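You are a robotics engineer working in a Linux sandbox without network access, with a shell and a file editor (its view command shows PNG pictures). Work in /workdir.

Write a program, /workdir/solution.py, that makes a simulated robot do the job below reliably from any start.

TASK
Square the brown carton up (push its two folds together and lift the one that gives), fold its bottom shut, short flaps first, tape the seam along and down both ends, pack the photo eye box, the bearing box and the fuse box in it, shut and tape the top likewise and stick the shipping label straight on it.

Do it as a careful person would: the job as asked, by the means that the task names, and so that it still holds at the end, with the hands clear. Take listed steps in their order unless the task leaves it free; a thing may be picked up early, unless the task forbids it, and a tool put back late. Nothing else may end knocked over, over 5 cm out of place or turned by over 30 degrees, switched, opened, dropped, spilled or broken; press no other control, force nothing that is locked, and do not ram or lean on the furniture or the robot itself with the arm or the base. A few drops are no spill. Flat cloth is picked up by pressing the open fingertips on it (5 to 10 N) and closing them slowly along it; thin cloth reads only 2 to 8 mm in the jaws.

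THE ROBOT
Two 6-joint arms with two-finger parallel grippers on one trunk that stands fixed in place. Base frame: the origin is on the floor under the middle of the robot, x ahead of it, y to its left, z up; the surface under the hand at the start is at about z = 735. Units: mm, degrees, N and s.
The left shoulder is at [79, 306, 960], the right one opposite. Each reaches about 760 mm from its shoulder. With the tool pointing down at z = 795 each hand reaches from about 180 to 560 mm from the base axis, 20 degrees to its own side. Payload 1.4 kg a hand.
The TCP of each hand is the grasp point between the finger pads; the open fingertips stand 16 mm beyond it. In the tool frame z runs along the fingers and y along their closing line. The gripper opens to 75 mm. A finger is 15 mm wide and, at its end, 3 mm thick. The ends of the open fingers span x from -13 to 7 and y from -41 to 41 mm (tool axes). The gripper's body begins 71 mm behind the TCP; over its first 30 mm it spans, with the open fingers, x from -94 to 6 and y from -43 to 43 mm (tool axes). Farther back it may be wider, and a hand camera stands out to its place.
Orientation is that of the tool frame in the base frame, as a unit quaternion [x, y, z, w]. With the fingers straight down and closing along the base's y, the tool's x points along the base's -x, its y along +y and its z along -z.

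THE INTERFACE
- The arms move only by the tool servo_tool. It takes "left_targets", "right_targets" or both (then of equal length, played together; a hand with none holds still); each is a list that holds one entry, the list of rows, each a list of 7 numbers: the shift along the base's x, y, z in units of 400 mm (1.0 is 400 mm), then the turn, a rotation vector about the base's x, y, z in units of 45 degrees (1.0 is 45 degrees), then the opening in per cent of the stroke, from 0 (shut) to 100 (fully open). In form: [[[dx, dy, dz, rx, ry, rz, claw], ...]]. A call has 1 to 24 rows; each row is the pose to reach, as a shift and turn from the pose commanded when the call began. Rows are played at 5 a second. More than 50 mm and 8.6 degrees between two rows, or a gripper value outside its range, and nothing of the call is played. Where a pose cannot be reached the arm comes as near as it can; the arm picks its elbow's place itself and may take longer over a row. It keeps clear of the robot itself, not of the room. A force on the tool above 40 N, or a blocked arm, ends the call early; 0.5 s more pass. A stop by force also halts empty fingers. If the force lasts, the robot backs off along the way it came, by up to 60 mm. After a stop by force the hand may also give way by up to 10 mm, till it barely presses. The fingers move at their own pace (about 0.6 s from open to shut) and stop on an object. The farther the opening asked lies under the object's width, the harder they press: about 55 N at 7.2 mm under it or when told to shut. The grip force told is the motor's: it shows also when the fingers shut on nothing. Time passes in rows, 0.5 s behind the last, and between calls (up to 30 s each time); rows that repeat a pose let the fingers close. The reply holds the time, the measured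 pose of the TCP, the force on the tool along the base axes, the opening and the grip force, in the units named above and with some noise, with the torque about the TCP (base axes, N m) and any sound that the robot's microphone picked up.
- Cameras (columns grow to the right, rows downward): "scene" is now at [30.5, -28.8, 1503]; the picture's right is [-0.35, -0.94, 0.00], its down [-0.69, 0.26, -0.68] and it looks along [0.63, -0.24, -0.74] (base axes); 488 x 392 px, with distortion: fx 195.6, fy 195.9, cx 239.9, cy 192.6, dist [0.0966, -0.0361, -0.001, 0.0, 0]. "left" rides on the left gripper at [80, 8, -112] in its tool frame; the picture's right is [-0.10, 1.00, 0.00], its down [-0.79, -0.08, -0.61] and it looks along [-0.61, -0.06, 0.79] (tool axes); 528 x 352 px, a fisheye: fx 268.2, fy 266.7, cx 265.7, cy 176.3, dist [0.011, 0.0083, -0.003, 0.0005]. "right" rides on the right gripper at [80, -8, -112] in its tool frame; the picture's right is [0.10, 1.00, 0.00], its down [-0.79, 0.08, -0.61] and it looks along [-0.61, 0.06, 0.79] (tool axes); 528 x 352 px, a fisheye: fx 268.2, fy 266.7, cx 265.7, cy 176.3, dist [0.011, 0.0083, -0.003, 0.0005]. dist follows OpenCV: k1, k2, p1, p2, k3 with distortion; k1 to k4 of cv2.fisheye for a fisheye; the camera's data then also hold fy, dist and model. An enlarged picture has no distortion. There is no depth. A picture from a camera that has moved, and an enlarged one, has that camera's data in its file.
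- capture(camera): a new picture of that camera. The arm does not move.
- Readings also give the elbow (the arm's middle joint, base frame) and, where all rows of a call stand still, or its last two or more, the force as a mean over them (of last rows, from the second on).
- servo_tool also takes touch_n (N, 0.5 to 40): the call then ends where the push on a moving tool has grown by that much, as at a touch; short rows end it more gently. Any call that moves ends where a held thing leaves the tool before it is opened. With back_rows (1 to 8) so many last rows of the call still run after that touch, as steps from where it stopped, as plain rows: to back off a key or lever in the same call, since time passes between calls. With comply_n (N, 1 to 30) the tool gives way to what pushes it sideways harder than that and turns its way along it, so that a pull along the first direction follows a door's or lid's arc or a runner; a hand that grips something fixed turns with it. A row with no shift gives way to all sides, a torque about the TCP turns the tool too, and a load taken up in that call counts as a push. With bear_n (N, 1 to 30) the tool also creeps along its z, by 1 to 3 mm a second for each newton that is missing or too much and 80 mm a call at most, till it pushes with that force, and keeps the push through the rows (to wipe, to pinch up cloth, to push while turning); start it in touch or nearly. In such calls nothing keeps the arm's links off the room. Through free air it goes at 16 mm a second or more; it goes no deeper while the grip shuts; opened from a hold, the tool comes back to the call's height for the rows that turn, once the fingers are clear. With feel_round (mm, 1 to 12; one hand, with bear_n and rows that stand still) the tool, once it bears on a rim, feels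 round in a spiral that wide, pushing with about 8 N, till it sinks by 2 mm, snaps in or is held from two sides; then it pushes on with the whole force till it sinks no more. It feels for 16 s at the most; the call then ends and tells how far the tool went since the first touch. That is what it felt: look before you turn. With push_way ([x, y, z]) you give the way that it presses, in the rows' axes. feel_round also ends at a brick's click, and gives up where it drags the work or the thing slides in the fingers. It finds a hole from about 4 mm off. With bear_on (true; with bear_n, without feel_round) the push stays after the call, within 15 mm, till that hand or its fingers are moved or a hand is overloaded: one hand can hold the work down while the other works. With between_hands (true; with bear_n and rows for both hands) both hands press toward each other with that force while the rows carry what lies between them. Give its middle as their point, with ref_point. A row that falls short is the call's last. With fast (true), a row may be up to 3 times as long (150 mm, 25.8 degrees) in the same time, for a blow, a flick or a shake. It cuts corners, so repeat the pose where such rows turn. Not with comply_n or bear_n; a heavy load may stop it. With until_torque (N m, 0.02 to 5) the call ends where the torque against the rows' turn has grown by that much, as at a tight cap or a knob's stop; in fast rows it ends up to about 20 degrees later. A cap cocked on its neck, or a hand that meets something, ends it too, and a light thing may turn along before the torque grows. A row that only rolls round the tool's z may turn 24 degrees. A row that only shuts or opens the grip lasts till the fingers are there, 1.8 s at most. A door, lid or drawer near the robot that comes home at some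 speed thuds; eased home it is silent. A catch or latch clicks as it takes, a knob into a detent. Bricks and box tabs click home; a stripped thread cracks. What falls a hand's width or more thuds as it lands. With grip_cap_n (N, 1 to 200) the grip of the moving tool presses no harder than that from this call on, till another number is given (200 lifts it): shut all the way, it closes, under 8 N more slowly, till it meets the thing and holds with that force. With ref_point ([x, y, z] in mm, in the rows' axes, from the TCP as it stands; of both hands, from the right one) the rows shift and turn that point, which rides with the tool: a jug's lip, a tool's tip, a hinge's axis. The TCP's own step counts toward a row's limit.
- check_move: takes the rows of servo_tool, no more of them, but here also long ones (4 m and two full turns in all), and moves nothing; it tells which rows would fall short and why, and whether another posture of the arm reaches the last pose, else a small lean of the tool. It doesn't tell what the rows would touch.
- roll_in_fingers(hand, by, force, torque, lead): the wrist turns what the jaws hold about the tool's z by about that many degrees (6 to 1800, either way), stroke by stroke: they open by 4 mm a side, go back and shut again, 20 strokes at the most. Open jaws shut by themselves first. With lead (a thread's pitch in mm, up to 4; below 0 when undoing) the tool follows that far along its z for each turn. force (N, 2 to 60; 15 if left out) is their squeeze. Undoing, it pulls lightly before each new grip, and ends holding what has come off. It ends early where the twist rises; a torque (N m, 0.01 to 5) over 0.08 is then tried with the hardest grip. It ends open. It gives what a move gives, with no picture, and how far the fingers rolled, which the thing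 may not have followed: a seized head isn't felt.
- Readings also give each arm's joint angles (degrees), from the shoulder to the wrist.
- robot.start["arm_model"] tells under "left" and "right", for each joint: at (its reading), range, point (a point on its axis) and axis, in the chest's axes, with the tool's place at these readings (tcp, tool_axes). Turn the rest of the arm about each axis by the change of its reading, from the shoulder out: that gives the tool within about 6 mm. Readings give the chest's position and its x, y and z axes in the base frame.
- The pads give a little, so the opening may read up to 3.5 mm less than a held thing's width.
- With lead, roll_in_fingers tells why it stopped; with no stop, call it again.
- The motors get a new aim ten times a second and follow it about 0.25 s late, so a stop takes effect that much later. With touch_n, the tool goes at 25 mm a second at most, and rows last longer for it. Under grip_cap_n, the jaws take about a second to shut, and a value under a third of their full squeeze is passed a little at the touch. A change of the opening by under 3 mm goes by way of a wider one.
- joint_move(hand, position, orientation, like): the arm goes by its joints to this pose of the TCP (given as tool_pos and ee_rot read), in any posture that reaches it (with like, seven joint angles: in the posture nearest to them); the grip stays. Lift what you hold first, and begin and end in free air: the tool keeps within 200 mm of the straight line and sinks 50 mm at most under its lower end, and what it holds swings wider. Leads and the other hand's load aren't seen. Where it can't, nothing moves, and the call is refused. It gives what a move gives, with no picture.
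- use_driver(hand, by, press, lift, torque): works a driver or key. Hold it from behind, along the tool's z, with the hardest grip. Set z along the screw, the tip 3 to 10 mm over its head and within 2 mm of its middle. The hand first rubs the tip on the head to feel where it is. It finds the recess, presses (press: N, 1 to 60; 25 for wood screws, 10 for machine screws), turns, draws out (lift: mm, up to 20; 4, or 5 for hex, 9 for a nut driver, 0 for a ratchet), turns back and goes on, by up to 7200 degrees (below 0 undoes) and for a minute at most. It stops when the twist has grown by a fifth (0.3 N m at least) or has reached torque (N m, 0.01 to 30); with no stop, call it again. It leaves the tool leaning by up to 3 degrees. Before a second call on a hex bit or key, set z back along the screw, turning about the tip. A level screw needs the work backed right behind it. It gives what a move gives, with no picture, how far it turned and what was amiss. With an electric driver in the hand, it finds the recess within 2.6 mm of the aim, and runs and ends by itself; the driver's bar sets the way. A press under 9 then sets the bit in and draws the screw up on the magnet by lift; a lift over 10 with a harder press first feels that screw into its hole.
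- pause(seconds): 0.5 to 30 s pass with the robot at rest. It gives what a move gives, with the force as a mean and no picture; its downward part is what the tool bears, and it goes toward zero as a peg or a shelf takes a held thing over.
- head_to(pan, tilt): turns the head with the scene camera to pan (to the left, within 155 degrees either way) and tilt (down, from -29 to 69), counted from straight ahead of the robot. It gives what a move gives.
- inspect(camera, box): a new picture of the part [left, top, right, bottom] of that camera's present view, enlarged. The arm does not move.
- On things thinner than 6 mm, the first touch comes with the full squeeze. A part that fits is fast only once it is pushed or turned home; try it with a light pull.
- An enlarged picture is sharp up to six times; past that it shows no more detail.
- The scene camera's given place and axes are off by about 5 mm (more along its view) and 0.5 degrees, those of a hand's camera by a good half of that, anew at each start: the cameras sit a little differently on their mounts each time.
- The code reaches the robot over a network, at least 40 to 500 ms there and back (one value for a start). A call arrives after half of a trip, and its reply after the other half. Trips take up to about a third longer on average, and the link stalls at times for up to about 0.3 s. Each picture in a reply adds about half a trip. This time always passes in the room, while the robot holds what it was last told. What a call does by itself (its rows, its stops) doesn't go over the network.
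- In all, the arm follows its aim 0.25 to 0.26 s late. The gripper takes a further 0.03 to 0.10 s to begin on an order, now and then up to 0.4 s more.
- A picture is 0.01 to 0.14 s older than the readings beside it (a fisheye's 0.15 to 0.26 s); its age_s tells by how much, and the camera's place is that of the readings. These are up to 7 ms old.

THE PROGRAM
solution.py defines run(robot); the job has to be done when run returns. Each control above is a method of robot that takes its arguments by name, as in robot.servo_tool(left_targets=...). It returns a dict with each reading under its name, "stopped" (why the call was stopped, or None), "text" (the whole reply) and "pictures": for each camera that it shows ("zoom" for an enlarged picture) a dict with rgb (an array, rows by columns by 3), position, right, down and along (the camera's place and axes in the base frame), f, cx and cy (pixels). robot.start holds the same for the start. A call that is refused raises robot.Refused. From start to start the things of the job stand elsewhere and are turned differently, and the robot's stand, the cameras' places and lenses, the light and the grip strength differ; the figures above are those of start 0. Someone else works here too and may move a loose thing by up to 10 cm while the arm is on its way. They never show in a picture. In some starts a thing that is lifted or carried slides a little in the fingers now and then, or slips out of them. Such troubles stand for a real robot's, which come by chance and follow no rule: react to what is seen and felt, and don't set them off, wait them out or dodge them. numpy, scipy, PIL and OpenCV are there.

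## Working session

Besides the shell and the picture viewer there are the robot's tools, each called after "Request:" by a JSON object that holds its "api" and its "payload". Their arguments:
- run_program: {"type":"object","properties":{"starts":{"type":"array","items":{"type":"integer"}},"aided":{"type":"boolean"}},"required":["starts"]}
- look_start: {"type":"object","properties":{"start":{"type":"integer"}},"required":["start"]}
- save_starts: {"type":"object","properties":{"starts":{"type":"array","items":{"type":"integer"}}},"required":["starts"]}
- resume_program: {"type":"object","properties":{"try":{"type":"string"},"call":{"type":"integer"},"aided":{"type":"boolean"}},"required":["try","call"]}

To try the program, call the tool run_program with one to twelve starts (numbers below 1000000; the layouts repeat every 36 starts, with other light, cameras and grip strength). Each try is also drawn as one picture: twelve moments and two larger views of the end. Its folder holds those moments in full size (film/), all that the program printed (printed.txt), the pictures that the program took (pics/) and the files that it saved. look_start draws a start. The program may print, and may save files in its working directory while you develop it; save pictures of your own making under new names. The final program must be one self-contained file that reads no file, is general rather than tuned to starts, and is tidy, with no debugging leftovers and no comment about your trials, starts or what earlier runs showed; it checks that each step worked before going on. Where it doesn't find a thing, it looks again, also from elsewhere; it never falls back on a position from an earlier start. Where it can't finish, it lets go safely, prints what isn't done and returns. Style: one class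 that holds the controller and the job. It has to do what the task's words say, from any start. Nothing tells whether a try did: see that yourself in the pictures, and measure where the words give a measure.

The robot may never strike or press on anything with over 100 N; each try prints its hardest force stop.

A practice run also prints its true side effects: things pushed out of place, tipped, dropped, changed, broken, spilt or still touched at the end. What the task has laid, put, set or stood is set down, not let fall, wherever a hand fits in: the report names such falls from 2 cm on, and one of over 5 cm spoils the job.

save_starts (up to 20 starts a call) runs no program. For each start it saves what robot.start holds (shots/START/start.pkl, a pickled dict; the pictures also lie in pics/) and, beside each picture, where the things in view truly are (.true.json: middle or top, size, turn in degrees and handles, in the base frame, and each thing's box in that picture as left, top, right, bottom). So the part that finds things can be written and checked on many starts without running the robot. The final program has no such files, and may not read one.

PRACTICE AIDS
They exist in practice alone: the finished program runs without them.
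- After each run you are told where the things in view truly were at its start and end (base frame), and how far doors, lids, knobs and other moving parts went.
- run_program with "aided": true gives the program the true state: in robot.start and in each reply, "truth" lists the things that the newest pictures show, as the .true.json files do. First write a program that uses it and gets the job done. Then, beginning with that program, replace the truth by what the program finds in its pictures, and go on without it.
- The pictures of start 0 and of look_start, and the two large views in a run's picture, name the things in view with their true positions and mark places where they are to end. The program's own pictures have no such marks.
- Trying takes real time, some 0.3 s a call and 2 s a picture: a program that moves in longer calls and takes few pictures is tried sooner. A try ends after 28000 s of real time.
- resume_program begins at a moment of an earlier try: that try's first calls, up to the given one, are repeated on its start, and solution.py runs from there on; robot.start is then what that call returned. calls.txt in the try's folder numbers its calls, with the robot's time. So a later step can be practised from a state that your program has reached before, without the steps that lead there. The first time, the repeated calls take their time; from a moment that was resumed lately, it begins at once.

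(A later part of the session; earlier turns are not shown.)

```bash
cd /workdir && wc -l src/*.py && cat src/g_job.py
```

```text
   158 src/a_geo.py
   186 src/b_see.py
   153 src/c_shapes.py
   471 src/d_ways.py
   300 src/e_arms.py
   243 src/f_look.py
   478 src/g_job.py
   159 src/h_pack.py
  2148 total
    # ------------------------------------------------------------ handling

    def retry(self, work, *arguments, tries=3):
        """Does a piece of work; if it fails, the hands let go and it begins again."""
        before = self.doubt
        try:
            for left in range(tries, 0, -1):
                try:
                    return work(*arguments)
                except (RuntimeError, self.robot.Refused):
                    self.doubt = 3.
                    self.let_go()
                    if left == 1:
                        raise
        finally:
            self.doubt = before

    def let_go(self):
        """Puts back what the hands hold, and takes them clear. A hand that can't move yet is tried again after the other."""
        carton, low = self.blocks(['carton']), [*SIDE]
        for hand in low * 2:
            if self.opening(hand) < 1.5:
                self.loads[hand] = EMPTY
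            tip = self.tip(hand)
            over = [corners[7, 2] + 45 - tip[2, 3] for corners in carton if gap(origin(tip), corners) < 10]
            width = 0 if self.loads[hand].weight else min(75, self.opening(hand) + 12)
            if hand in low:
                with suppress(RuntimeError, self.robot.Refused):
                    self.follow({hand: way(shift(z=np.array([0, max(60 * (tip[2, 3] < 1000), *over, 0)])) @ tip, width)})
                    low.remove(hand)
        for hand in sorted(SIDE, key=lambda hand: self.loads[hand].weight):
            with suppress(RuntimeError, self.robot.Refused):
                if self.loads[hand].weight:
                    self.set_down(hand, *self.returns[hand])
                self.stand_back(hands=[hand])
        self.cap = FIRM

    def grasp(self, hand, name, phases, load, width, cap):
        """Picks up a thing that is so wide, and gives a picture of it in the fingers. Its home is kept till it is set down."""
        self.approach({hand: phases})
        offset = self.confirm(hand, name)
        _, down, shut, lift = (moved(offset, whole) for whole in phases)
        self.follow({hand: down})
        if length(self.miss(hand, down)) > 9:
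            raise RuntimeError(f'the hand did not get round the {name}')
        self.cap = cap
        self.follow({hand: shut}, hold=5)
        if abs(self.opening(hand) - width) > 6:
            if name in BOXES and abs(self.opening(hand) - self.boxes[name].high) < 4:
                self.boxes[name] = on_its_side(self.boxes[name])
            raise RuntimeError(f'the {name} is not in the fingers')
        seated, place = self.hand_view(hand), self.places.pop(name)
        home = self.homes.setdefault(name, place)
        back = on_table(*home) @ inverse(on_table(*place)) @ np.concatenate([lift.poses[::-1], shut.poses])
        self.loads[hand], self.returns[hand] = load, (name, leaving(back, down.widths[0]), home)
        self.follow({hand: lift})
        if abs(self.opening(hand) - width) > 6:
            raise RuntimeError(f'the {name} slipped')
        return seated

    def set_down(self, hand, name, phases, place=None):
        """Sets down what the hand holds; place is where that then lies on the table. If it catches, it is tried to each side."""
        width, meant = self.opening(hand), phases
        self.approach({hand: [part(phases[0], slice(-2))]})
        offset = self.trim(hand, part(phases[0], [-3]), X + Y, 3)
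        for aside in (0, 8, -8):
            phases = [moved(shift(*aside * meant[0].poses[-1, :2, 0]) @ offset, whole) for whole in meant]
            self.follow({hand: part(phases[0], slice(-3 if aside else -2, None))}, 10, 2)
            miss = origin(self.tip(hand)) - origin(meant[0].poses[-1])
            if miss[2] < 11:
                break
        if abs(self.opening(hand) - width) > 6:
            raise RuntimeError(f'the {name} slipped')
        if miss[2] > 42 or length(miss[:2]) > 30:
            raise RuntimeError(f'the {name} does not go down')
        self.loads[hand] = EMPTY
        del self.homes[name]
        if place is not None:
            self.places[name] = place
        self.phase({hand: phases}, 1, hold=3)
        self.phase({hand: phases}, 2, 22, 0)
        self.cap = FIRM

    def clutter(self, name, frames):
        """The cost of a thing's lying at these frames, for what is near it and the table's edges."""
        balls, radius = floor_balls(bounds(self.shape_of(name)) * (1, 1.5 if name in BOXES else 1, 1))
        edge = np.minimum(frames[..., 0, 3] - self.near, self.left - frames[..., 1, 3]).min(-1) - 45
        return self.hindrance(carry(frames, balls), radius, np.inf) + dread(edge, 8)

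    def shift_box(self, name, drawback):
        """Carries a box to the spot on the table with the least drawback; if no hand gets round it, it is only pushed free."""
        self.stand_back()
        for other in {name} | set(BOXES) & set(self.places):
            self.refind(other)
        box, options = self.boxes[name], []
        grips = box_grips(box)
        with self.reaching_for(name) as start:
            picks = [self.effort([(hand, picking(box, grip))], start) for hand, grip in grips]
            for k in np.argsort(picks)[:4]:
                hand, grip = grips[k]

                def cost(spots):
                    return (self.effort([(hand, putting(box, grip))], spots) + self.clutter(name, on_table(*spots.T)[:, None])
                            + drawback(spots) + length(spots[:, :2] - HANDY) / 100)
                if picks[k] < 12:
                    spot, total = search(cost, (self.near + 110, 100, start[2]), (90, 130, 120), 120)
                    options.append((total + picks[k], k, spot, self.plan(hand, picking(box, grip), start),
                                    self.plan(hand, putting(box, grip), spot)))
        if not options:
            return self.push_box(name)
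        _, k, spot, pick, put = options[self.choose([option[0] for option in options])]
        hand, grip = grips[k]
        self.grasp(hand, name, pick, box_load(box, grip), box.wide, GENTLE)
        self.set_down(hand, name, put, spot)

    def push_box(self, name):
        """Pushes a box to where a hand gets round it."""
        box, options = self.boxes[name], []
        with self.reaching_for(name) as start:
            for direction in range(0, 360, 90):
                spots = start + np.outer(range(30, 151, 20), (cos(start[2] + direction), sin(start[2] + direction), 0))
                picks = [self.effort([(hand, picking(box, grip))], spots) for hand, grip in box_grips(box)]
                gains = (np.min(picks, 0).clip(0, 30) + length(spots - start) / 40 + length(spots[:, :2] - HANDY) / 40
                         + self.clutter(name, between(start, spots, (.4, .7, 1))))
                for hand in SIDE:
                    costs = gains + self.effort([(hand, pushing(box, direction))], start, spots)
                    options.append((costs.min(), hand, direction, spots[costs.argmin()]))
            _, hand, direction, spot = options[self.choose([option[0] for option in options])]
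            phases = self.plan(hand, pushing(box, direction), start, spot)
        self.approach({hand: [urged(phases[0], 1)]}, 12)
        self.places[name] = spot

    def facing(self, yaw):
        """The carton's place, with that one of its two like directions that is nearer to yaw."""
        x, y, now = self.places['carton']
        self.places['carton'] = np.array([x, y, yaw + wrap(now - yaw, 180)])
        return self.places['carton']

    def slide(self, goal):
        """Slides the folded carton toward a place, with a fingertip of each hand on it."""
        start, hull = self.places['carton'], bounds(self.shape)
        points = block(np.linspace(hull[0, 0] + 28, hull[7, 0] - 28, 5), np.linspace(hull[0, 1] + 28, hull[7, 1] - 28, 4), [0])
        actions, choices = [sliding(x, y) for x, y, _ in points], []
        apart = length(points[:, None] - points)
        lopsided = length((points[:, None] + points)[..., :2] / 2 - hull.mean(0)[:2])
        for share in np.array((1, .6, .3)) * min(1, 40 / (abs(goal[2] - start[2]) + .1)):
            stop = start + share * (goal - start)
            left, right = (np.array([self.rate(hand, action, start, stop).min() for action in actions]) for hand in SIDE)
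            leftward = (lambda ys: ys[:, None] - ys)(carry(between(start, stop, [.5])[0], points)[:, 1])
            costs = left[:, None] + right + dread(apart - 60, 40) + dread(leftward - 110, 20) + lopsided / 12 + 12 * (1 - share)
            choices.append((costs.min(), share, stop, np.unravel_index(costs.argmin(), costs.shape)))
        _, _, stop, chosen = min(choices)
        self.approach({hand: [urged(*self.plan(hand, actions[k], start, stop), 2.3)] for hand, k in zip(SIDE, chosen)}, 14)
        self.places['carton'] = stop

    def drag(self, hand, name, phases, width, goal):
        """Pinches a part of a thing that is so wide, and takes the thing along to goal."""
        plans = {hand: phases}
        self.approach(plans)
        self.cap = GENTLE
        self.phase(plans, 1, hold=5)
        if self.opening(hand) < 1 or abs(self.opening(hand) - width) > 6:
            raise RuntimeError(f'the {name} is not in the fingers')
        self.follow({hand: urged(phases[2], 1.5)}, 12, 2)
        self.places[name] = goal
        self.phase(plans, 3, hold=3)
        self.cap = FIRM
        self.phase(plans, 4, 25, 0)

    def haul(self, goal, by_flap):
        """Takes the standing carton toward a place: between both hands, or by a long flap if that is allowed and easier."""
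        start, action = self.places['carton'], dragging(self.middle)
        stops = np.vstack([goal, *(start + share * (goal - start) + block((0, -30), (0, -45, 45), [0]) for share in (.75, .5, .3))])
        motions = [shoving(int(-start[2] // 90) + k, self.middle) for k in (0, 1)]
        costs = [self.effort(self.both(tipping, *motion), start, stops) + dread(48 - abs(stops[:, 2] - start[2]), 4) for motion in motions]
        costs += [self.effort([(hand, action)], start, stops) + 4 for hand in SIDE if by_flap]
        costs += self.crowding(bounds(self.shape), start, stops) + 16 * labour(goal - stops) / labour(goal - start)
        means, k = divmod(self.choose(costs.ravel()), len(stops))
        if means < len(motions):
            self.squeeze(motions[means], stops[k], self.shape, friction=1)
        else:
            hand = [*SIDE][means - len(motions)]
            self.drag(hand, 'carton', self.plan(hand, action, start, stops[k]), BOARD, stops[k])

    def tow_gun(self, drawback):
        """Draws the tape gun to the spot with the least drawback, and looks where it has got to."""
        action = towing()
        with self.reaching_for('tape gun') as start:
            def cost(spots):
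                return (self.effort([('right', action)], start, spots) + drawback(spots)
                        + self.clutter('tape gun', between(start, spots, (.5, 1))))
            spot = search(cost, start, (60, 60, 14))[0]
            phases = self.plan('right', action, start, spot)
        self.approach({'right': [part(phases[0], [0])]})
        self.confirm('right', 'tape gun')
        self.gun_home = start if self.gun_home is None else self.gun_home
        self.drag('right', 'tape gun', phases, HANDLE, spot)
        self.stand_back(PARKED, ['right'])
        self.refind('tape gun')

    def squeeze(self, motion, goal, shape, friction=0):
        """Both hands squeeze the carton, carry out a motion that leaves it at goal in this shape, and let go."""
        plans = {hand: self.plan(hand, action, self.places['carton'], goal) for hand, action in self.both(tipping, *motion)}
        self.approach(plans)
        self.phase(plans, 1, 8, 2)
        if self.span() < 2 * motion[1] - 25:
            raise RuntimeError('the carton is not between the hands')
        self.follow({hand: urged(phases[2], friction) for hand, phases in plans.items()}, 15)
        self.places['carton'], self.shape = goal, shape
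        self.phase(plans, 3, 12, 0)

    def passages(self, goals, boxes):
        """The first stops of the carton's two ways to these places, straight and by the near edge, and the ways' costs."""
        start, hull = self.places['carton'], bounds(self.shape)
        corners = np.where((goals[:, :1] > start[0]) == (1, 0, 0), start, goals)
        roundabout = self.crowding(hull, start, corners, boxes) + self.crowding(hull, corners, goals, boxes)
        return np.array([goals, corners]), np.array([self.crowding(hull, start, goals, boxes), roundabout])

    def bring(self, works, yaw, wishes=lambda places, boxes: 0, by_flap=True):
        """Moves the carton, and boxes that are in the way, till works cost little; it is to point about at yaw."""
        def cost(places, boxes=3):
            return (self.effort(works, places, boxes=boxes) + wishes(places, boxes) + self.passages(places, boxes)[1].min(0)
                    + dread(50 - abs(places[:, 2] - yaw), 3))
        seeds = block(range(320, 501, 45), range(-240, 61, 60), (yaw - 13, yaw + 5))
        goal = np.array([*self.places['carton'][:2], yaw])
        for content in range(2, 12):
            start = self.places['carton']
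            goal, least = search(cost, np.vstack([goal, start, seeds]), np.array((40, 45, 13)), 60, 5)
            if cost(start[None])[0] < least + content:
                goal = start
            total, blame = cost(goal[None], np.inf)[0], {}
            for name in set(BOXES) & set(self.places):
                place = self.places.pop(name)
                blame[name], self.places[name] = total - cost(goal[None], np.inf)[0], place
            stops, costs = self.passages(goal[None], 3)
            stop = stops[costs.argmin(), 0]
            if max([0, *blame.values()]) > 4 + content:
                with suppress(RuntimeError, self.robot.Refused):
                    self.retry(self.shift_box, max(blame, key=blame.get), self.intrusion(works, stop, goal), tries=2)
            elif goal is start:
                return
            elif self.corner < 10:
                self.slide(stop)
            else:
                self.haul(stop, by_flap)
            self.measure()

    def intrusion(self, works, stop, goal):
        """The drawback of a box at any spots, for the carton's way by stop to goal and for the hands at their works there."""
        floor, radius = floor_balls(bounds(self.shape))
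        frames = between([self.places['carton'], stop], [stop, goal], (.5, .75, 1))
        balls = [(middle, radius) for middle in carry(frames, floor).reshape(-1, 3)]
        for hand, action, *load in works:
            whole = chain(action[self.rate(hand, action, goal, None, *load, boxes=0).argmin()][1])
            for middles in hand_balls(on_table(*goal) @ whole.poses, whole.widths, np.vstack([FINGER_BALLS, HAND_BALLS])):
                balls += zip(middles, np.r_[FINGER_BALLS[:, 3], HAND_BALLS[:, 3]])
        low = np.array([(*middle[:2], radius) for middle, radius in balls if middle[2] - radius < TABLE + 60])
        return lambda spots: dread((length(spots[:, None, :2] - low[:, :2]) - low[:, 2]).min(1) - 55, 20)

    def tip_over(self, motion, earlier, later, next_works):
        """Gives the carton a quarter turn, from one shape into another and to where the next works cost little."""
        if self.measure(earlier, later):
            return
        start, works, hull = self.places['carton'], self.both(tipping, *motion), bounds(earlier + later)
        goal = search(lambda places: self.effort(works, start, places) + self.effort(next_works, places, boxes=3)
                      + self.crowding(hull, start, places), start, (35, 45, 8))[0]
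        self.squeeze(motion, goal, later)
        if self.measure(later, earlier):
            raise RuntimeError('the carton did not turn over')

    # ------------------------------------------------------------ the steps

    def both(self, action, *arguments):
        return [(hand, action(hand, *arguments)) for hand in SIDE]

    def span(self):
        return length(origin(self.tip('left')) - origin(self.tip('right')))

    def clear_table(self):
        """Takes the boxes to the left, where the standing carton will not shut them in."""
        for name in [*BOXES] * 2:
            if name not in self.places or self.places[name][1] < 0:
                self.shift_box(name, lambda spots: dread(spots[:, 1] - 20, 35))

    def square_up(self):
        """Opens the carton and holds it beyond square, for so long that it springs back to square."""
        for height in (8.5, 10, 7, 9.3, 7.8, 11, 8.5):
            self.measure_corner()
            if 88.5 < self.corner < 98:
                return
            if self.corner < 10:
                self.shape = lying_shape(FLAT)
                self.bring(self.both(squaring, 'right', FLAT) + self.both(tipping, *STAND_UP), -90,
                           lambda places, boxes: self.hindrance(carry(on_table(*places.T), SWEEP)[:, None], 8, boxes))
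            pusher = 'right' if self.corner < 90 else 'left'
            corner = min(self.corner, 180 - self.corner)
            plans = {hand: self.plan(hand, action) for hand, action in self.both(squaring, pusher, corner, height)}
            self.approach(plans)
            if corner > 10:
                self.follow({hand: chain(phases[2:5]) for hand, phases in plans.items()}, 20, 0)
            elif not self.break_open(plans):
                continue
            self.shape = lying_shape(80)
            self.phase(plans, 5, 12, 2)
            self.phase(plans, 6, 25, 0)
            self.phase({pusher: plans[pusher]}, 7, 10)
            self.reading = self.robot.pause(seconds=WALL_HOLD if pusher == 'right' else .5)
            self.phase({pusher: plans[pusher]}, 8, 18, 0)
        raise RuntimeError('the carton does not stay square')

    def break_open(self, plans):
        """Pushes the folds of the folded carton together and lifts one. If it does not give, the hands leave it."""
        self.phase(plans, 1, 4, 3)
        for hand in SIDE:
            if abs(self.tip(hand)[2, 3] - TABLE) < 6:
                self.touches[hand].append(self.bent_joints(hand))
                self.fit_arm(hand)
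        self.follow({'left': plans['left'][2], 'right': part(plans['right'][0], [-1])}, 6)
        rise = self.trim('right', plans['right'][2], Z, .9)
        self.follow({'left': part(plans['left'][3], [0]), 'right': moved(rise, part(plans['right'][3], [0]))}, 10, 2)
        flat = self.span()
        if flat > CARTON_LENGTH + CARTON_WIDTH - 12:
            self.follow({'left': plans['left'][3], 'right': moved(rise, plans['right'][3])}, 10, 2)
            self.phase(plans, 4, 6, 3)
            if 8 < flat - self.span() < 40:
                return True
            self.follow({hand: part(chain(phases[:5]), [14, 12, 10, 8, 6]) for hand, phases in plans.items()}, 15)
        self.follow({hand: part(chain(phases[:5]), [4, 3, 1, 0]) for hand, phases in plans.items()}, 15)
        return False

    def stand_up(self):
        self.tip_over(STAND_UP, lying_shape(self.corner), standing(UPSIDE_DOWN), self.both(creasing, UPSIDE_DOWN))

    def lay_on_end(self):
        self.facing(0)
        self.tip_over(LAY_ON_END, standing(UPSIDE_DOWN, SHUT, SHUT), ON_END, self.both(tipping, *SET_UPRIGHT))

    def set_upright(self):
        self.tip_over(SET_UPRIGHT, ON_END, standing(UPRIGHT), [])
        self.middle = UPRIGHT

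    def fold_short_flaps(self):
        """The hands take turns: one creases its flap while the other holds the carton."""
        self.facing(-90)
        states = [*itertools.product((0, SPRUNG, 90), repeat=2)] if self.doubt else [OPEN]
        rests = states[self.measure(*(standing(self.middle, state) for state in states))]
        works = [(hand, creasing(hand, self.middle, rest)) for hand, rest in zip(SIDE, rests)]
        self.bring(works, -90)
        plans = {hand: self.plan(hand, action) for hand, action in works}
        self.approach(plans)
        for hand, hold in ('left', plans['right'][1]), ('right', plans['left'][3]):
            self.phase({'right': plans['right']}, 1 if hand == 'left' else 2)
            self.follow({hand: plans[hand][3], OTHER[hand]: against(hold, plans[hand][3])}, 15)
            if length(self.miss(hand, plans[hand][3])) > 22:
                raise RuntimeError('a short flap does not fold')
        self.reading = self.robot.pause(seconds=FLAP_HOLD)
        self.phase(plans, 4, 20, 0)
        if self.measure(standing(self.middle, SHUT), standing(self.middle)):
            raise RuntimeError('the short flaps stay up')

    def choose_gun_grip(self):
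        """The hand's pose on the gun, the phases of taking it, and their cost."""
        action = arming()
        with self.reaching_for('tape gun') as place:
            costs = self.rate('right', action, place)
        best = self.choose(costs)
        return gun_grip(*GUN_GRIPS[best][1][:2]), [moved(on_table(*place), whole) for whole in action[best][1]], costs.min()

    def fetch_gun(self):
        """Looks for the tape gun, and draws it nearer if the hand cannot take it well where it lies."""
        self.stand_back(PARKED, ['right'])
        self.refind('tape gun')
        for content in (6, 12, 20):
            start = self.places['tape gun']
            if self.choose_gun_grip()[2] < content:
                return
            self.tow_gun(lambda spots: self.effort([('right', arming())], spots) * 2 + labour(spots - start) / 2)
        raise RuntimeError('the tape gun is out of reach')

    def return_gun(self):
        for _ in range(4):
            if self.gun_home is None:
                return
            self.stand_back(PARKED, ['right'])
            self.refind('tape gun')
            if labour(self.places['tape gun'] - self.gun_home) < .5:
                return
            self.tow_gun(lambda spots: 25 * labour(spots - self.gun_home))
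        raise RuntimeError('the tape gun is not back in its place')

    def tape_shut(self):
        """Folds the long flaps, holds them with the left hand and tapes them with the right."""
        self.facing(0)
        states = [*itertools.product((0, SPRUNG), repeat=2), SHUT] if self.doubt else [OPEN]
        rests = states[self.measure(*(standing(self.middle, SHUT, state) for state in states))]
        self.fetch_gun()
        grip, low = self.choose_gun_grip()[0], 40 if self.doubt else 42
        seam, side = holding(self.middle)
        folds = [(hand, folding(hand, self.middle, rest)) for hand, rest in zip(SIDE, rests)]
        works = folds + [('left', seam), ('left', side), ('right', taping(self.middle, grip, low), gun_load(grip))]
        works += self.both(tipping, *LAY_ON_END) * (self.middle == UPSIDE_DOWN)
        self.bring(works, 10, by_flap=not any(rests))
        seam, side = self.plan('left', seam), self.plan('left', side)
        self.fold_long_flaps({hand: self.plan(hand, action) for hand, action in folds}, seam[0])
        self.roll_tape(self.take_gun(low), seam, side)
        self.stand_back(hands=['left'])
        self.set_down('right', *self.returns['right'])
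        self.measure()
        if self.tape_cover() < .8:
            raise RuntimeError('the seam is not taped')

    def fold_long_flaps(self, plans, hold):
        """Both hands fold a flap; then the left one goes on to hold both down."""
        self.approach(plans)
        self.phase(plans, 1, 9, 2)
        if max(length(self.miss(hand, plans[hand][1])) for hand in SIDE) > 18:
            raise RuntimeError('the long flaps do not shut')
        self.shape = standing(self.middle, SHUT, SHUT)
        self.reading = self.robot.pause(seconds=8.)
        self.follow({'left': chain([plans['left'][2], hold])}, 15, 2)
        if abs(self.miss('left', hold)[2] - 3) > 8:
            raise RuntimeError('the long flaps do not lie flat')
        self.phase({'right': plans['right']}, 2, 22, 0)

    def take_gun(self, low):
        """Takes the gun behind the carton and gives the phases of taping; if it slides in the fingers, it is taken anew."""
        for _ in range(3):
            grip, pick, _ = self.choose_gun_grip()
            seated = self.grasp('right', 'tape gun', pick, gun_load(grip), HANDLE, FIRM)
            tape = self.plan('right', taping(self.middle, grip, low), load=self.loads['right'])
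            self.approach({'right': tape})
            if self.gun_slide(seated) < 8:
                return tape
            self.set_down('right', *self.returns['right'])
            self.stand_back(PARKED, ['right'])
            self.refind('tape gun')
        raise RuntimeError('the tape gun slides in the fingers')

    def roll_tape(self, tape, seam, side):
        """Runs the gun over the carton; the left hand gives way once the tape holds the flaps."""
        _, far_wall, far_edge, first_part, second_part, near_edge, near_wall, cut, away = tape
        for harder in (1, 1.3, 1.6):
            offset = self.trim('right', part(tape[0], [-1]), 1, 6)
            if self.roll(moved(offset, far_wall._replace(forces=harder * far_wall.forces)), seam[0])[-1:] == ['rip']:
                break
            if length(self.miss('right', far_wall)) > 25:
                self.roll(part(tape[0], [-1, 0]), seam[0])
                raise RuntimeError('the roller does not meet the wall')
            self.roll(part(far_wall, [-1])._replace(forces=0 * Z[None]), seam[0])
        else:
            raise RuntimeError('the tape does not stick')
        heard = self.roll(far_edge, seam[0])
        if self.miss('right', far_edge) @ (X - Z) > 9:
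            first_part = moved(self.trim('right', part(far_edge, [-1]), 1, 8), first_part)
        heard += self.roll(first_part, seam[0])
        if 'rip' not in heard or 'snap' in heard or length(self.miss('right', first_part)) > 28:
            self.roll(part(tape[0], [0]), seam[0])
            raise RuntimeError('the tape does not run')
        self.follow({'left': chain([seam[1], side[0]])}, 15)
        heard = self.roll(second_part, side[0]) + self.roll(near_edge, side[0])
        whole = 'rip' in heard and 'snap' not in heard
        heard += self.roll(near_wall, side[0])
        whole = whole and (self.doubt or 'snap' not in heard)
        for k in range(len(cut.poses)):
            if heard[-1:] != ['snap']:
                heard += self.roll(part(cut, [k]), side[0])
        self.follow({'right': away, 'left': side[1]}, 20)
        if not whole:
            raise RuntimeError('the tape broke off')

    def roll(self, tape, hold):
        """The gun follows a way while the left hand holds the carton against it. Gives the sounds of the tape."""
        if length(self.miss('left', hold)) > 32:
            raise RuntimeError('the left hand has slipped off the carton')
        self.heard = ''
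        self.follow({'right': tape, 'left': against(hold, tape)}, 11)
        return re.findall('rip|snap', self.heard)
```

```bash
cd /workdir && cat src/e_arms.py
```

```text
# ---------------------------------------------------------------- the job

PARKED = {'left': np.array([75., -10, 100, 75, 0, 0]), 'right': np.array([-85., -10, 100, 75, 0, 0])}
READY = {'left': np.array([35., 0, 100, 60, 0, 0]), 'right': np.array([-42., 0, 100, 60, 0, 0])}
LOOKING = {'left': np.array([-5., 0, 100, 60, 0, 0]), 'right': np.array([-18., 0, 100, 60, 0, 0])}
OTHER = {'left': 'right', 'right': 'left'}
GENTLE, FIRM = 25., 200.                             # caps on the grip force
WALL_HOLD, FLAP_HOLD = 17., 7.                       # how long card is held bent to take its set
YAWS = {'carton': range(0, 360, 6), 'tape gun': range(0, 360, 6), 'label': range(-60, 61, 6), 'leaflet': range(-40, 41, 4)}
OVERHANG = 50.                                       # by how much the carton may stand out over the table's near edge
HANDY = np.array([380., 150])                        # where a box is easily reached and out of the way
NOWHERE = np.array([[-5000., 0, 0]])                 # a place where the carton would hinder nothing
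CLOSE_UP = {'carton': 580, 'tape gun': 460, 'leaflet': 600}


class Packer:
    """Steers the arms, keeps track of the things on the table and does the job."""

    def __init__(self, robot):
        self.robot, self.reading, self.heard = robot, robot.start, ''
        self.command = {hand: np.r_[self.read_joints(hand), 75] for hand in SIDE}    # joints and opening
        self.errors = {hand: np.zeros(15) for hand in SIDE}     # of the joints, the arm's place and its camera
        self.mounts = {hand: inverse(self.read_pose(hand)) @ view_of(robot.start['pictures'][hand])['pose'] for hand in SIDE}
        self.sightings, self.touches = ({hand: [] for hand in SIDE} for _ in range(2))
        self.loads, self.returns, self.homes, self.cap = dict.fromkeys(SIDE, EMPTY), {}, {}, FIRM
        self.adrift = set()                         # hands whose aim is not known
        self.boxes, self.gun_home = dict(BOXES), None
        self.scene, self.sight, self.scene_error, self.near, self.left = None, None, np.eye(4), 150., 600.
        self.places, self.shape, self.corner, self.middle = {}, lying_shape(FLAT), FLAT, UPSIDE_DOWN
        self.random, self.doubt = np.random.default_rng(0), 0.

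    # ------------------------------------------------------------ moving

    def read_pose(self, hand):
        pose = shift(*self.reading[hand + '_tool_pos'])
        pose[:3, :3] = Rotation.from_quat(self.reading[hand + '_ee_rot']).as_matrix()
        return pose @ shift(z=TIP)

    def read_joints(self, hand):
        return solve_arm(hand, self.read_pose(hand))[0]

    def bent_joints(self, hand):
        """The readings with what the present push bends beyond them."""
        joints = self.read_joints(hand)
        return joints - (self.command[hand][:6] - joints) * STIFFNESS * FLEX

    def tip(self, hand):
        return true_pose(hand, self.bent_joints(hand), self.errors[hand])

    def opening(self, hand):
        return self.reading[hand + '_gripper_width']

    def posture(self, hand, poses):
        """The true joints for these poses, the frames of the arm, and the margin of its reach."""
        stand = shift(*self.errors[hand][6:9])
        joints, room = solve_arm(hand, inverse(stand) @ poses)
        return joints, [stand @ frame for frame in arm_frames(hand, joints)], room

    def orders(self, hand, joints, frames, forces, load):
        """The joints to command so that the soft arm stands at these, bears its load and exerts these forces.

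        Also gives the lag that this would take; beyond MOST_LAG the forces are cut down.
        """
        axes, sweeps = levers(frames)
        moments = np.cross(direct(frames[6], load.point), forces) + np.cross(direct(frames[6], load.centre), load.weight * Z)
        torques = (sweeps * (forces + load.weight * Z)[..., None, :] + axes * moments[..., None, :]).sum(-1) / 1000
        give = torques * (1 / STIFFNESS + FLEX)
        lag = length((np.radians(give)[..., None] * sweeps).sum(-2))
        return joints - self.errors[hand][:6] - sag(frames) + give * (MOST_LAG / np.maximum(lag, MOST_LAG))[..., None], lag

    def route_of(self, hand, whole):
        """The commands for a way."""
        joints = self.orders(hand, *self.posture(hand, whole.poses)[:2], whole.forces, self.loads[hand])[0]
        return np.column_stack([np.clip(joints, JOINT_LOW + .5, JOINT_HIGH - .5), whole.widths])

    def harmless(self, stop):
        """Whether a stop came of empty fingers leaving the card, or of the friction in an arm that is where it should be."""
        if 'left the tool' in stop:
            return not any(load.weight for load in self.loads.values())
        return 'force' in stop and all(length(origin(arm_frames(hand, self.command[hand][:6])[6] - self.read_pose(hand))) < 15
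                                       for hand in SIDE if f'{hand} hand' in stop)

    def drive(self, routes, step=36, hold=0, patience=2):
        """Takes the arms through lists of commands together, by rows of up to step mm."""
        def tools(hand, commands):
            return arm_frames(hand, commands[:, :6])[-1] @ shift(z=-TIP)
        count, cuts, rows = max(map(len, routes.values())) + hold, 1, {}
        routes = {hand: np.vstack([self.command[hand], route, *[route[-1]] * (count - len(route))]) for hand, route in routes.items()}
        for hand, route in routes.items():
            poses = tools(hand, route)
            steps = np.array([six_of(pose) for pose in inverse(poses[:-1]) @ poses[1:]])
            cuts = np.maximum(cuts, np.ceil(np.max([length(steps[:, :3]) / step, length(steps[:, 3:]) / 7,
                                                    abs(np.diff(route[:, :6], axis=0)).max(1) / 7], 0)).astype(int))
        for hand, route in routes.items():
            rows[hand] = np.vstack([np.linspace([*a[:6], b[6]], b, n + 1)[1:] for a, b, n in zip(route, route[1:], cuts)])
        for first in range(0, cuts.sum(), 24):
            targets = {}
            for hand in rows:
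                start, *poses = tools(hand, np.vstack([self.command[hand], rows[hand][first:first + 24]]))
                targets[hand + '_targets'] = [[
                    [*((origin(pose) - origin(start)) / 400).tolist(), *(six_of(pose @ inverse(start))[3:] / 45).tolist(), float(row[6]) / .75]
                    for pose, row in zip(poses, rows[hand][first:])]]
            self.reading = self.robot.servo_tool(**targets, grip_cap_n=self.cap)
            self.heard += str(self.reading.get('heard', ''))
            stop = self.reading['stopped'] or ''
            shorts = re.findall(r'(left|right) hand out of reach\D*(\d+).*?short by ([\d.]+)', self.reading['text'])
            done = first + min(map(int, [24, *re.findall(r'row (\d+)', stop), *(row for _, row, _ in shorts)]))
            self.command.update({hand: rows[hand][:done][-1] for hand in rows})
            if stop or shorts:
                patience -= 'force' in stop
                fatal = stop and (patience < 0 or not self.harmless(stop))
                rest = {hand: np.vstack([self.command[hand], *rows.get(hand, [])[done:]]) for hand in (SIDE if stop else rows)}
                for hand in SIDE if stop else [hand for hand, _, _ in shorts]:
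                    self.command[hand] = np.r_[self.read_joints(hand), self.command[hand][6]]
                    self.adrift.add(hand)
                self.anchor(SIDE)
                if fatal:
                    raise RuntimeError(stop)
                if any(float(far) > 12 for _, _, far in shorts):
                    raise RuntimeError('a pose was out of reach')
                if stop or done < cuts.sum():
                    self.drive({hand: route[0 if stop else 1:] for hand, route in rest.items()}, step, 0, patience)
                return

    def anchor(self, hands):
        """After a stop or a shortfall the robot has changed its aim; this gives it a known one where the arms stand."""
        for hand in sorted(self.adrift & set(hands)):
            joints = self.read_joints(hand)
            tool = arm_frames(hand, joints)[6] @ shift(z=-TIP)
            with suppress(self.robot.Refused):
                self.reading = self.robot.joint_move(hand=hand, position=origin(tool).tolist(),
                                                     orientation=Rotation.from_matrix(tool[:3, :3]).as_quat().tolist())
                self.command[hand] = np.r_[joints, self.command[hand][6]]
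                self.adrift.remove(hand)

    def follow(self, ways, step=14, hold=1):
        self.drive({hand: self.route_of(hand, whole) for hand, whole in ways.items()}, step, hold)

    def phase(self, plans, k, step=14, hold=1):
        """Follows one phase of the hands' plans."""
        self.follow({hand: phases[k] for hand, phases in plans.items()}, step, hold)

    def miss(self, hand, whole):
        """How far the hand, or the point that its load presses with, is from the end of a way."""
        point = self.loads[hand].point[None]
        return (carry(self.tip(hand), point) - carry(whole.poses[-1], point))[0]

    def trim(self, hand, whole, axes, within):
        """The joints stick: repeats a way till it ends where it should along these axes. Gives the shift that this took."""
        offset = 0 * Z
        for gain in (.9, .8, .7, .6, .5, .4):
            self.follow({hand: moved(shift(*offset), whole)}, 6)
            miss = self.miss(hand, whole) * axes
            if length(miss) < within:
                break
            offset = np.clip(offset - gain * miss, -8 * within, 8 * within)
        return shift(*offset)

    def arm_blocks(self, hand, joints):
        """Blocks round an arm whose joints truly stand so."""
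        frames = arm_frames(hand, joints)
        parts = [carry(frames[6], corners) for corners in HAND_BLOCKS]
        parts += [carry(frames[1], UPPER_ARM_BLOCK), carry(frames[2], block((0, FOREARM + 35), (-40, 40), (0, ELBOW_RISE + 40)))]
        return [corners + self.errors[hand][6:9] for corners in parts]

    def table(self):
        return block((self.near, 1200), (-1200, 900), (TABLE - 60, TABLE))

    def shape_of(self, name):
        return box_shape(self.boxes[name]) if name in BOXES else SHAPES.get(name, self.shape)

    def blocks(self, names):
        return [carry(on_table(*self.places[name]), corners) for name in names if name in self.places
                for corners in HULLS.get(name) or [bounds(self.shape_of(name))]]

    @staticmethod
    def arm_balls(frames, widths, balls):
        """The middles and radii of balls round the hand, and of five more round the arm."""
        arm = np.stack([origin(frame) for frame in (frames[4], frames[3], frames[2] @ shift(130, 0, ELBOW_RISE), frames[2],
                                                    frames[1] @ shift(z=170))], -2)
        return np.concatenate([hand_balls(frames[6], widths, balls), arm], -2), np.r_[balls[:, 3], 40, 42, 40, 55, 50]

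    @staticmethod
    def body_margin(frames, middles, radii):
        """How far the balls of a hand and its wrist stay from its own upper arm and from the trunk."""
        middles, radii = middles[..., :-3, :], radii[:-3]
        gaps = [gap(carry(inverse(frames[1]), middles), UPPER_ARM_BLOCK), *(gap(middles, corners) for corners in TRUNK)]
        return (np.min(gaps, 0) - radii).min(-1)

    def travel(self, goals):
        """Takes hands to these commands round all that is in the way."""
        routes = {}
        self.anchor(goals)
        for hand, goal in goals.items():
            start, other = self.command[hand], OTHER[hand]
            balls = np.vstack([FINGER_BALLS, HAND_BALLS, self.loads[hand].balls])
            others = [self.command[other], *routes.get(other, [])[::-4]]
            blocks = [self.table(), *self.blocks(self.places), *(b for q in others for b in self.arm_blocks(other, q[:6] + self.errors[other][:6]))]

            def joints(bends, count):
                t = np.linspace(0, 1, count + 1)[:, None]
                bends = bends[..., None, :]
                bowed = start[:6] + t * (goal - start)[:6] + sin(180 * t) * bends[..., :6] + sin(360 * t) * bends[..., 6:]
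                return np.clip(bowed, JOINT_LOW + .5, JOINT_HIGH - .5)

            def cost(bends):
                path = joints(bends, 18)
                frames = [shift(*self.errors[hand][6:9]) @ frame for frame in arm_frames(hand, path + self.errors[hand][:6])]
                middles, radii = self.arm_balls(frames, np.full(path.shape[:-1], max(start[6], goal[6])), balls)
                margin = np.min([self.body_margin(frames, middles, radii),
                                 *((gap(middles, corners) - radii).min(-1) for corners in blocks)], 0)
                singular = dread(path[..., 2] - 26, 7) + dread(84 - abs(path[..., 4]), 5)
                return (dread(margin, 12) + singular).mean(-1) * 4 + length(np.diff(path, axis=-2)).sum(-1) / 25
            bends = search(cost, np.zeros(12), np.repeat((22, 8), 6), 40, 5)[0]
            count = 1 + int(abs(np.diff(joints(bends, 18), axis=0)).max(1).sum() / 5)
            routes[hand] = np.column_stack([joints(bends, count)[1:], np.full(count, goal[6])])
        self.drive(routes)

    def approach(self, plans, step=22):
        """Brings hands to the beginning of their plans, and through the first phase."""
        self.travel({hand: self.route_of(hand, part(phases[0], [0]))[0] for hand, phases in plans.items()})
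        self.phase(plans, 0, step)

    def stand_back(self, postures=READY, hands=SIDE):
        goals = {hand: np.r_[postures[hand], self.command[hand][6]] for hand in hands}
        goals = {hand: goal for hand, goal in goals.items() if abs(goal - self.command[hand]).max() > 3}
        if goals:
            self.travel(goals)

    # ------------------------------------------------------------ planning

    def hindrance(self, middles, radii, boxes):
        """The cost of balls coming near the things beside the carton; boxes is the most that a box can cost."""
        total = 0
        for name in set(self.places) - {'carton'}:
            margin = np.min([(gap(middles, corners) - radii).min((-1, -2)) for corners in self.blocks([name])], 0)
            total = total + np.minimum(dread(margin - 1.5 * self.doubt, 7), boxes if name in BOXES else np.inf)
        return total

    @contextmanager
    def reaching_for(self, name):
        """While the way to a thing is planned, it is not in the way itself, but the carton is. Gives its place."""
        place, self.places['still carton'] = self.places.pop(name), self.places['carton']
        try:
            yield place
        finally:
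            self.places[name] = place
            del self.places['still carton']

    def rate(self, hand, action, starts, goals=None, load=EMPTY, boxes=np.inf, blocks=()):
        """The cost of each option of an action, for each of these places or of these moves of its frame."""
        ways = Way(*map(np.stack, zip(*(chain(phases) for _, phases in action))))
        if np.ndim(goals) + np.ndim(starts) > 2:
            ways = part(ways, (slice(None), [*range(0, len(ways.widths[0]) - 1, 2), -1]))
        stands = between(starts, starts if goals is None else goals, ways.shares[0])[..., None, :, :, :]
        poses = stands @ ways.poses
        room = solve_arm(hand, shift(*-self.errors[hand][6:9]) @ poses)[1].min(-1)
        costs = np.array([cost for cost, _ in action]) + dread(room, 2.5)
        hopeful = costs < np.minimum(costs.min(-1, keepdims=True) + 25, 60)
        joints, frames, room = self.posture(hand, poses[hopeful])
        orders, lag = self.orders(hand, joints, frames, direct(stands, ways.forces)[hopeful], load)
        room = np.minimum(orders - JOINT_LOW, JOINT_HIGH - orders).min((-1, -2))
        widths = np.broadcast_to(ways.widths, poses.shape[:-2])[hopeful]
        middles, radii = self.arm_balls(frames, widths, np.vstack([FINGER_BALLS, load.balls, HAND_BALLS]))
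        own = slice(len(FINGER_BALLS) + len(load.balls), None)
        extra = dread(room, 2) / 2 + np.maximum(lag.max(-1) - MOST_LAG, 0) / 6 + self.hindrance(middles, radii, boxes)
        extra += dread((gap(middles[..., own, :], self.table()) - radii[own]).min((-1, -2)), 3)
        extra += dread(self.body_margin(frames, middles, radii).min(-1), 8)
        if len(blocks):
            extra += dread(np.min([(gap(middles, corners) - radii).min((-1, -2)) for corners in blocks], 0), 14)
        costs[hopeful] += extra
        costs[~hopeful] += 60
        return costs

    def effort(self, works, starts, goals=None, boxes=np.inf):
        """The cost of works, each a hand, an action and perhaps a load, when they are done in the best way."""
        return sum(self.rate(hand, action, starts, goals, *load, boxes=boxes).min(-1) for hand, action, *load in works)

    def choose(self, costs):
        """The index of the least cost; after a failure, others that are nearly as low get their chance."""
        return np.argmin(costs + self.doubt * self.random.random(len(costs)))

    def plan(self, hand, action, start=None, goal=None, load=EMPTY, blocks=()):
        """The phases of an action's best option, in the base frame; at the carton if no place is given."""
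        start = self.places['carton'] if start is None else start
        costs = self.rate(hand, action, start, goal, load, blocks=blocks)
        if costs.min() > 75:
            raise RuntimeError(f'the {hand} hand has no way there')
        return [moved(between(start, start if goal is None else goal, whole.shares), whole)
                for whole in action[self.choose(costs)][1]]

    def crowding(self, hull, start, goals, boxes=np.inf):
        """The cost of the carton's going to these places: for the way, what is near it and the table's edges."""
        balls, radius = floor_balls(hull)
        corners = carry(on_table(*goals.T), hull)
        edge = np.minimum(corners[..., 0].min(-1) - max(self.near - OVERHANG, TRUNK_FRONT), self.left - corners[..., 1].max(-1))
        moves = labour(goals - start)
        near = self.hindrance(carry(between(start, goals, (.25, .5, .75, 1)), balls), radius, boxes)
        return near + dread(edge, 8) + moves + 3 * (moves > 0)
```

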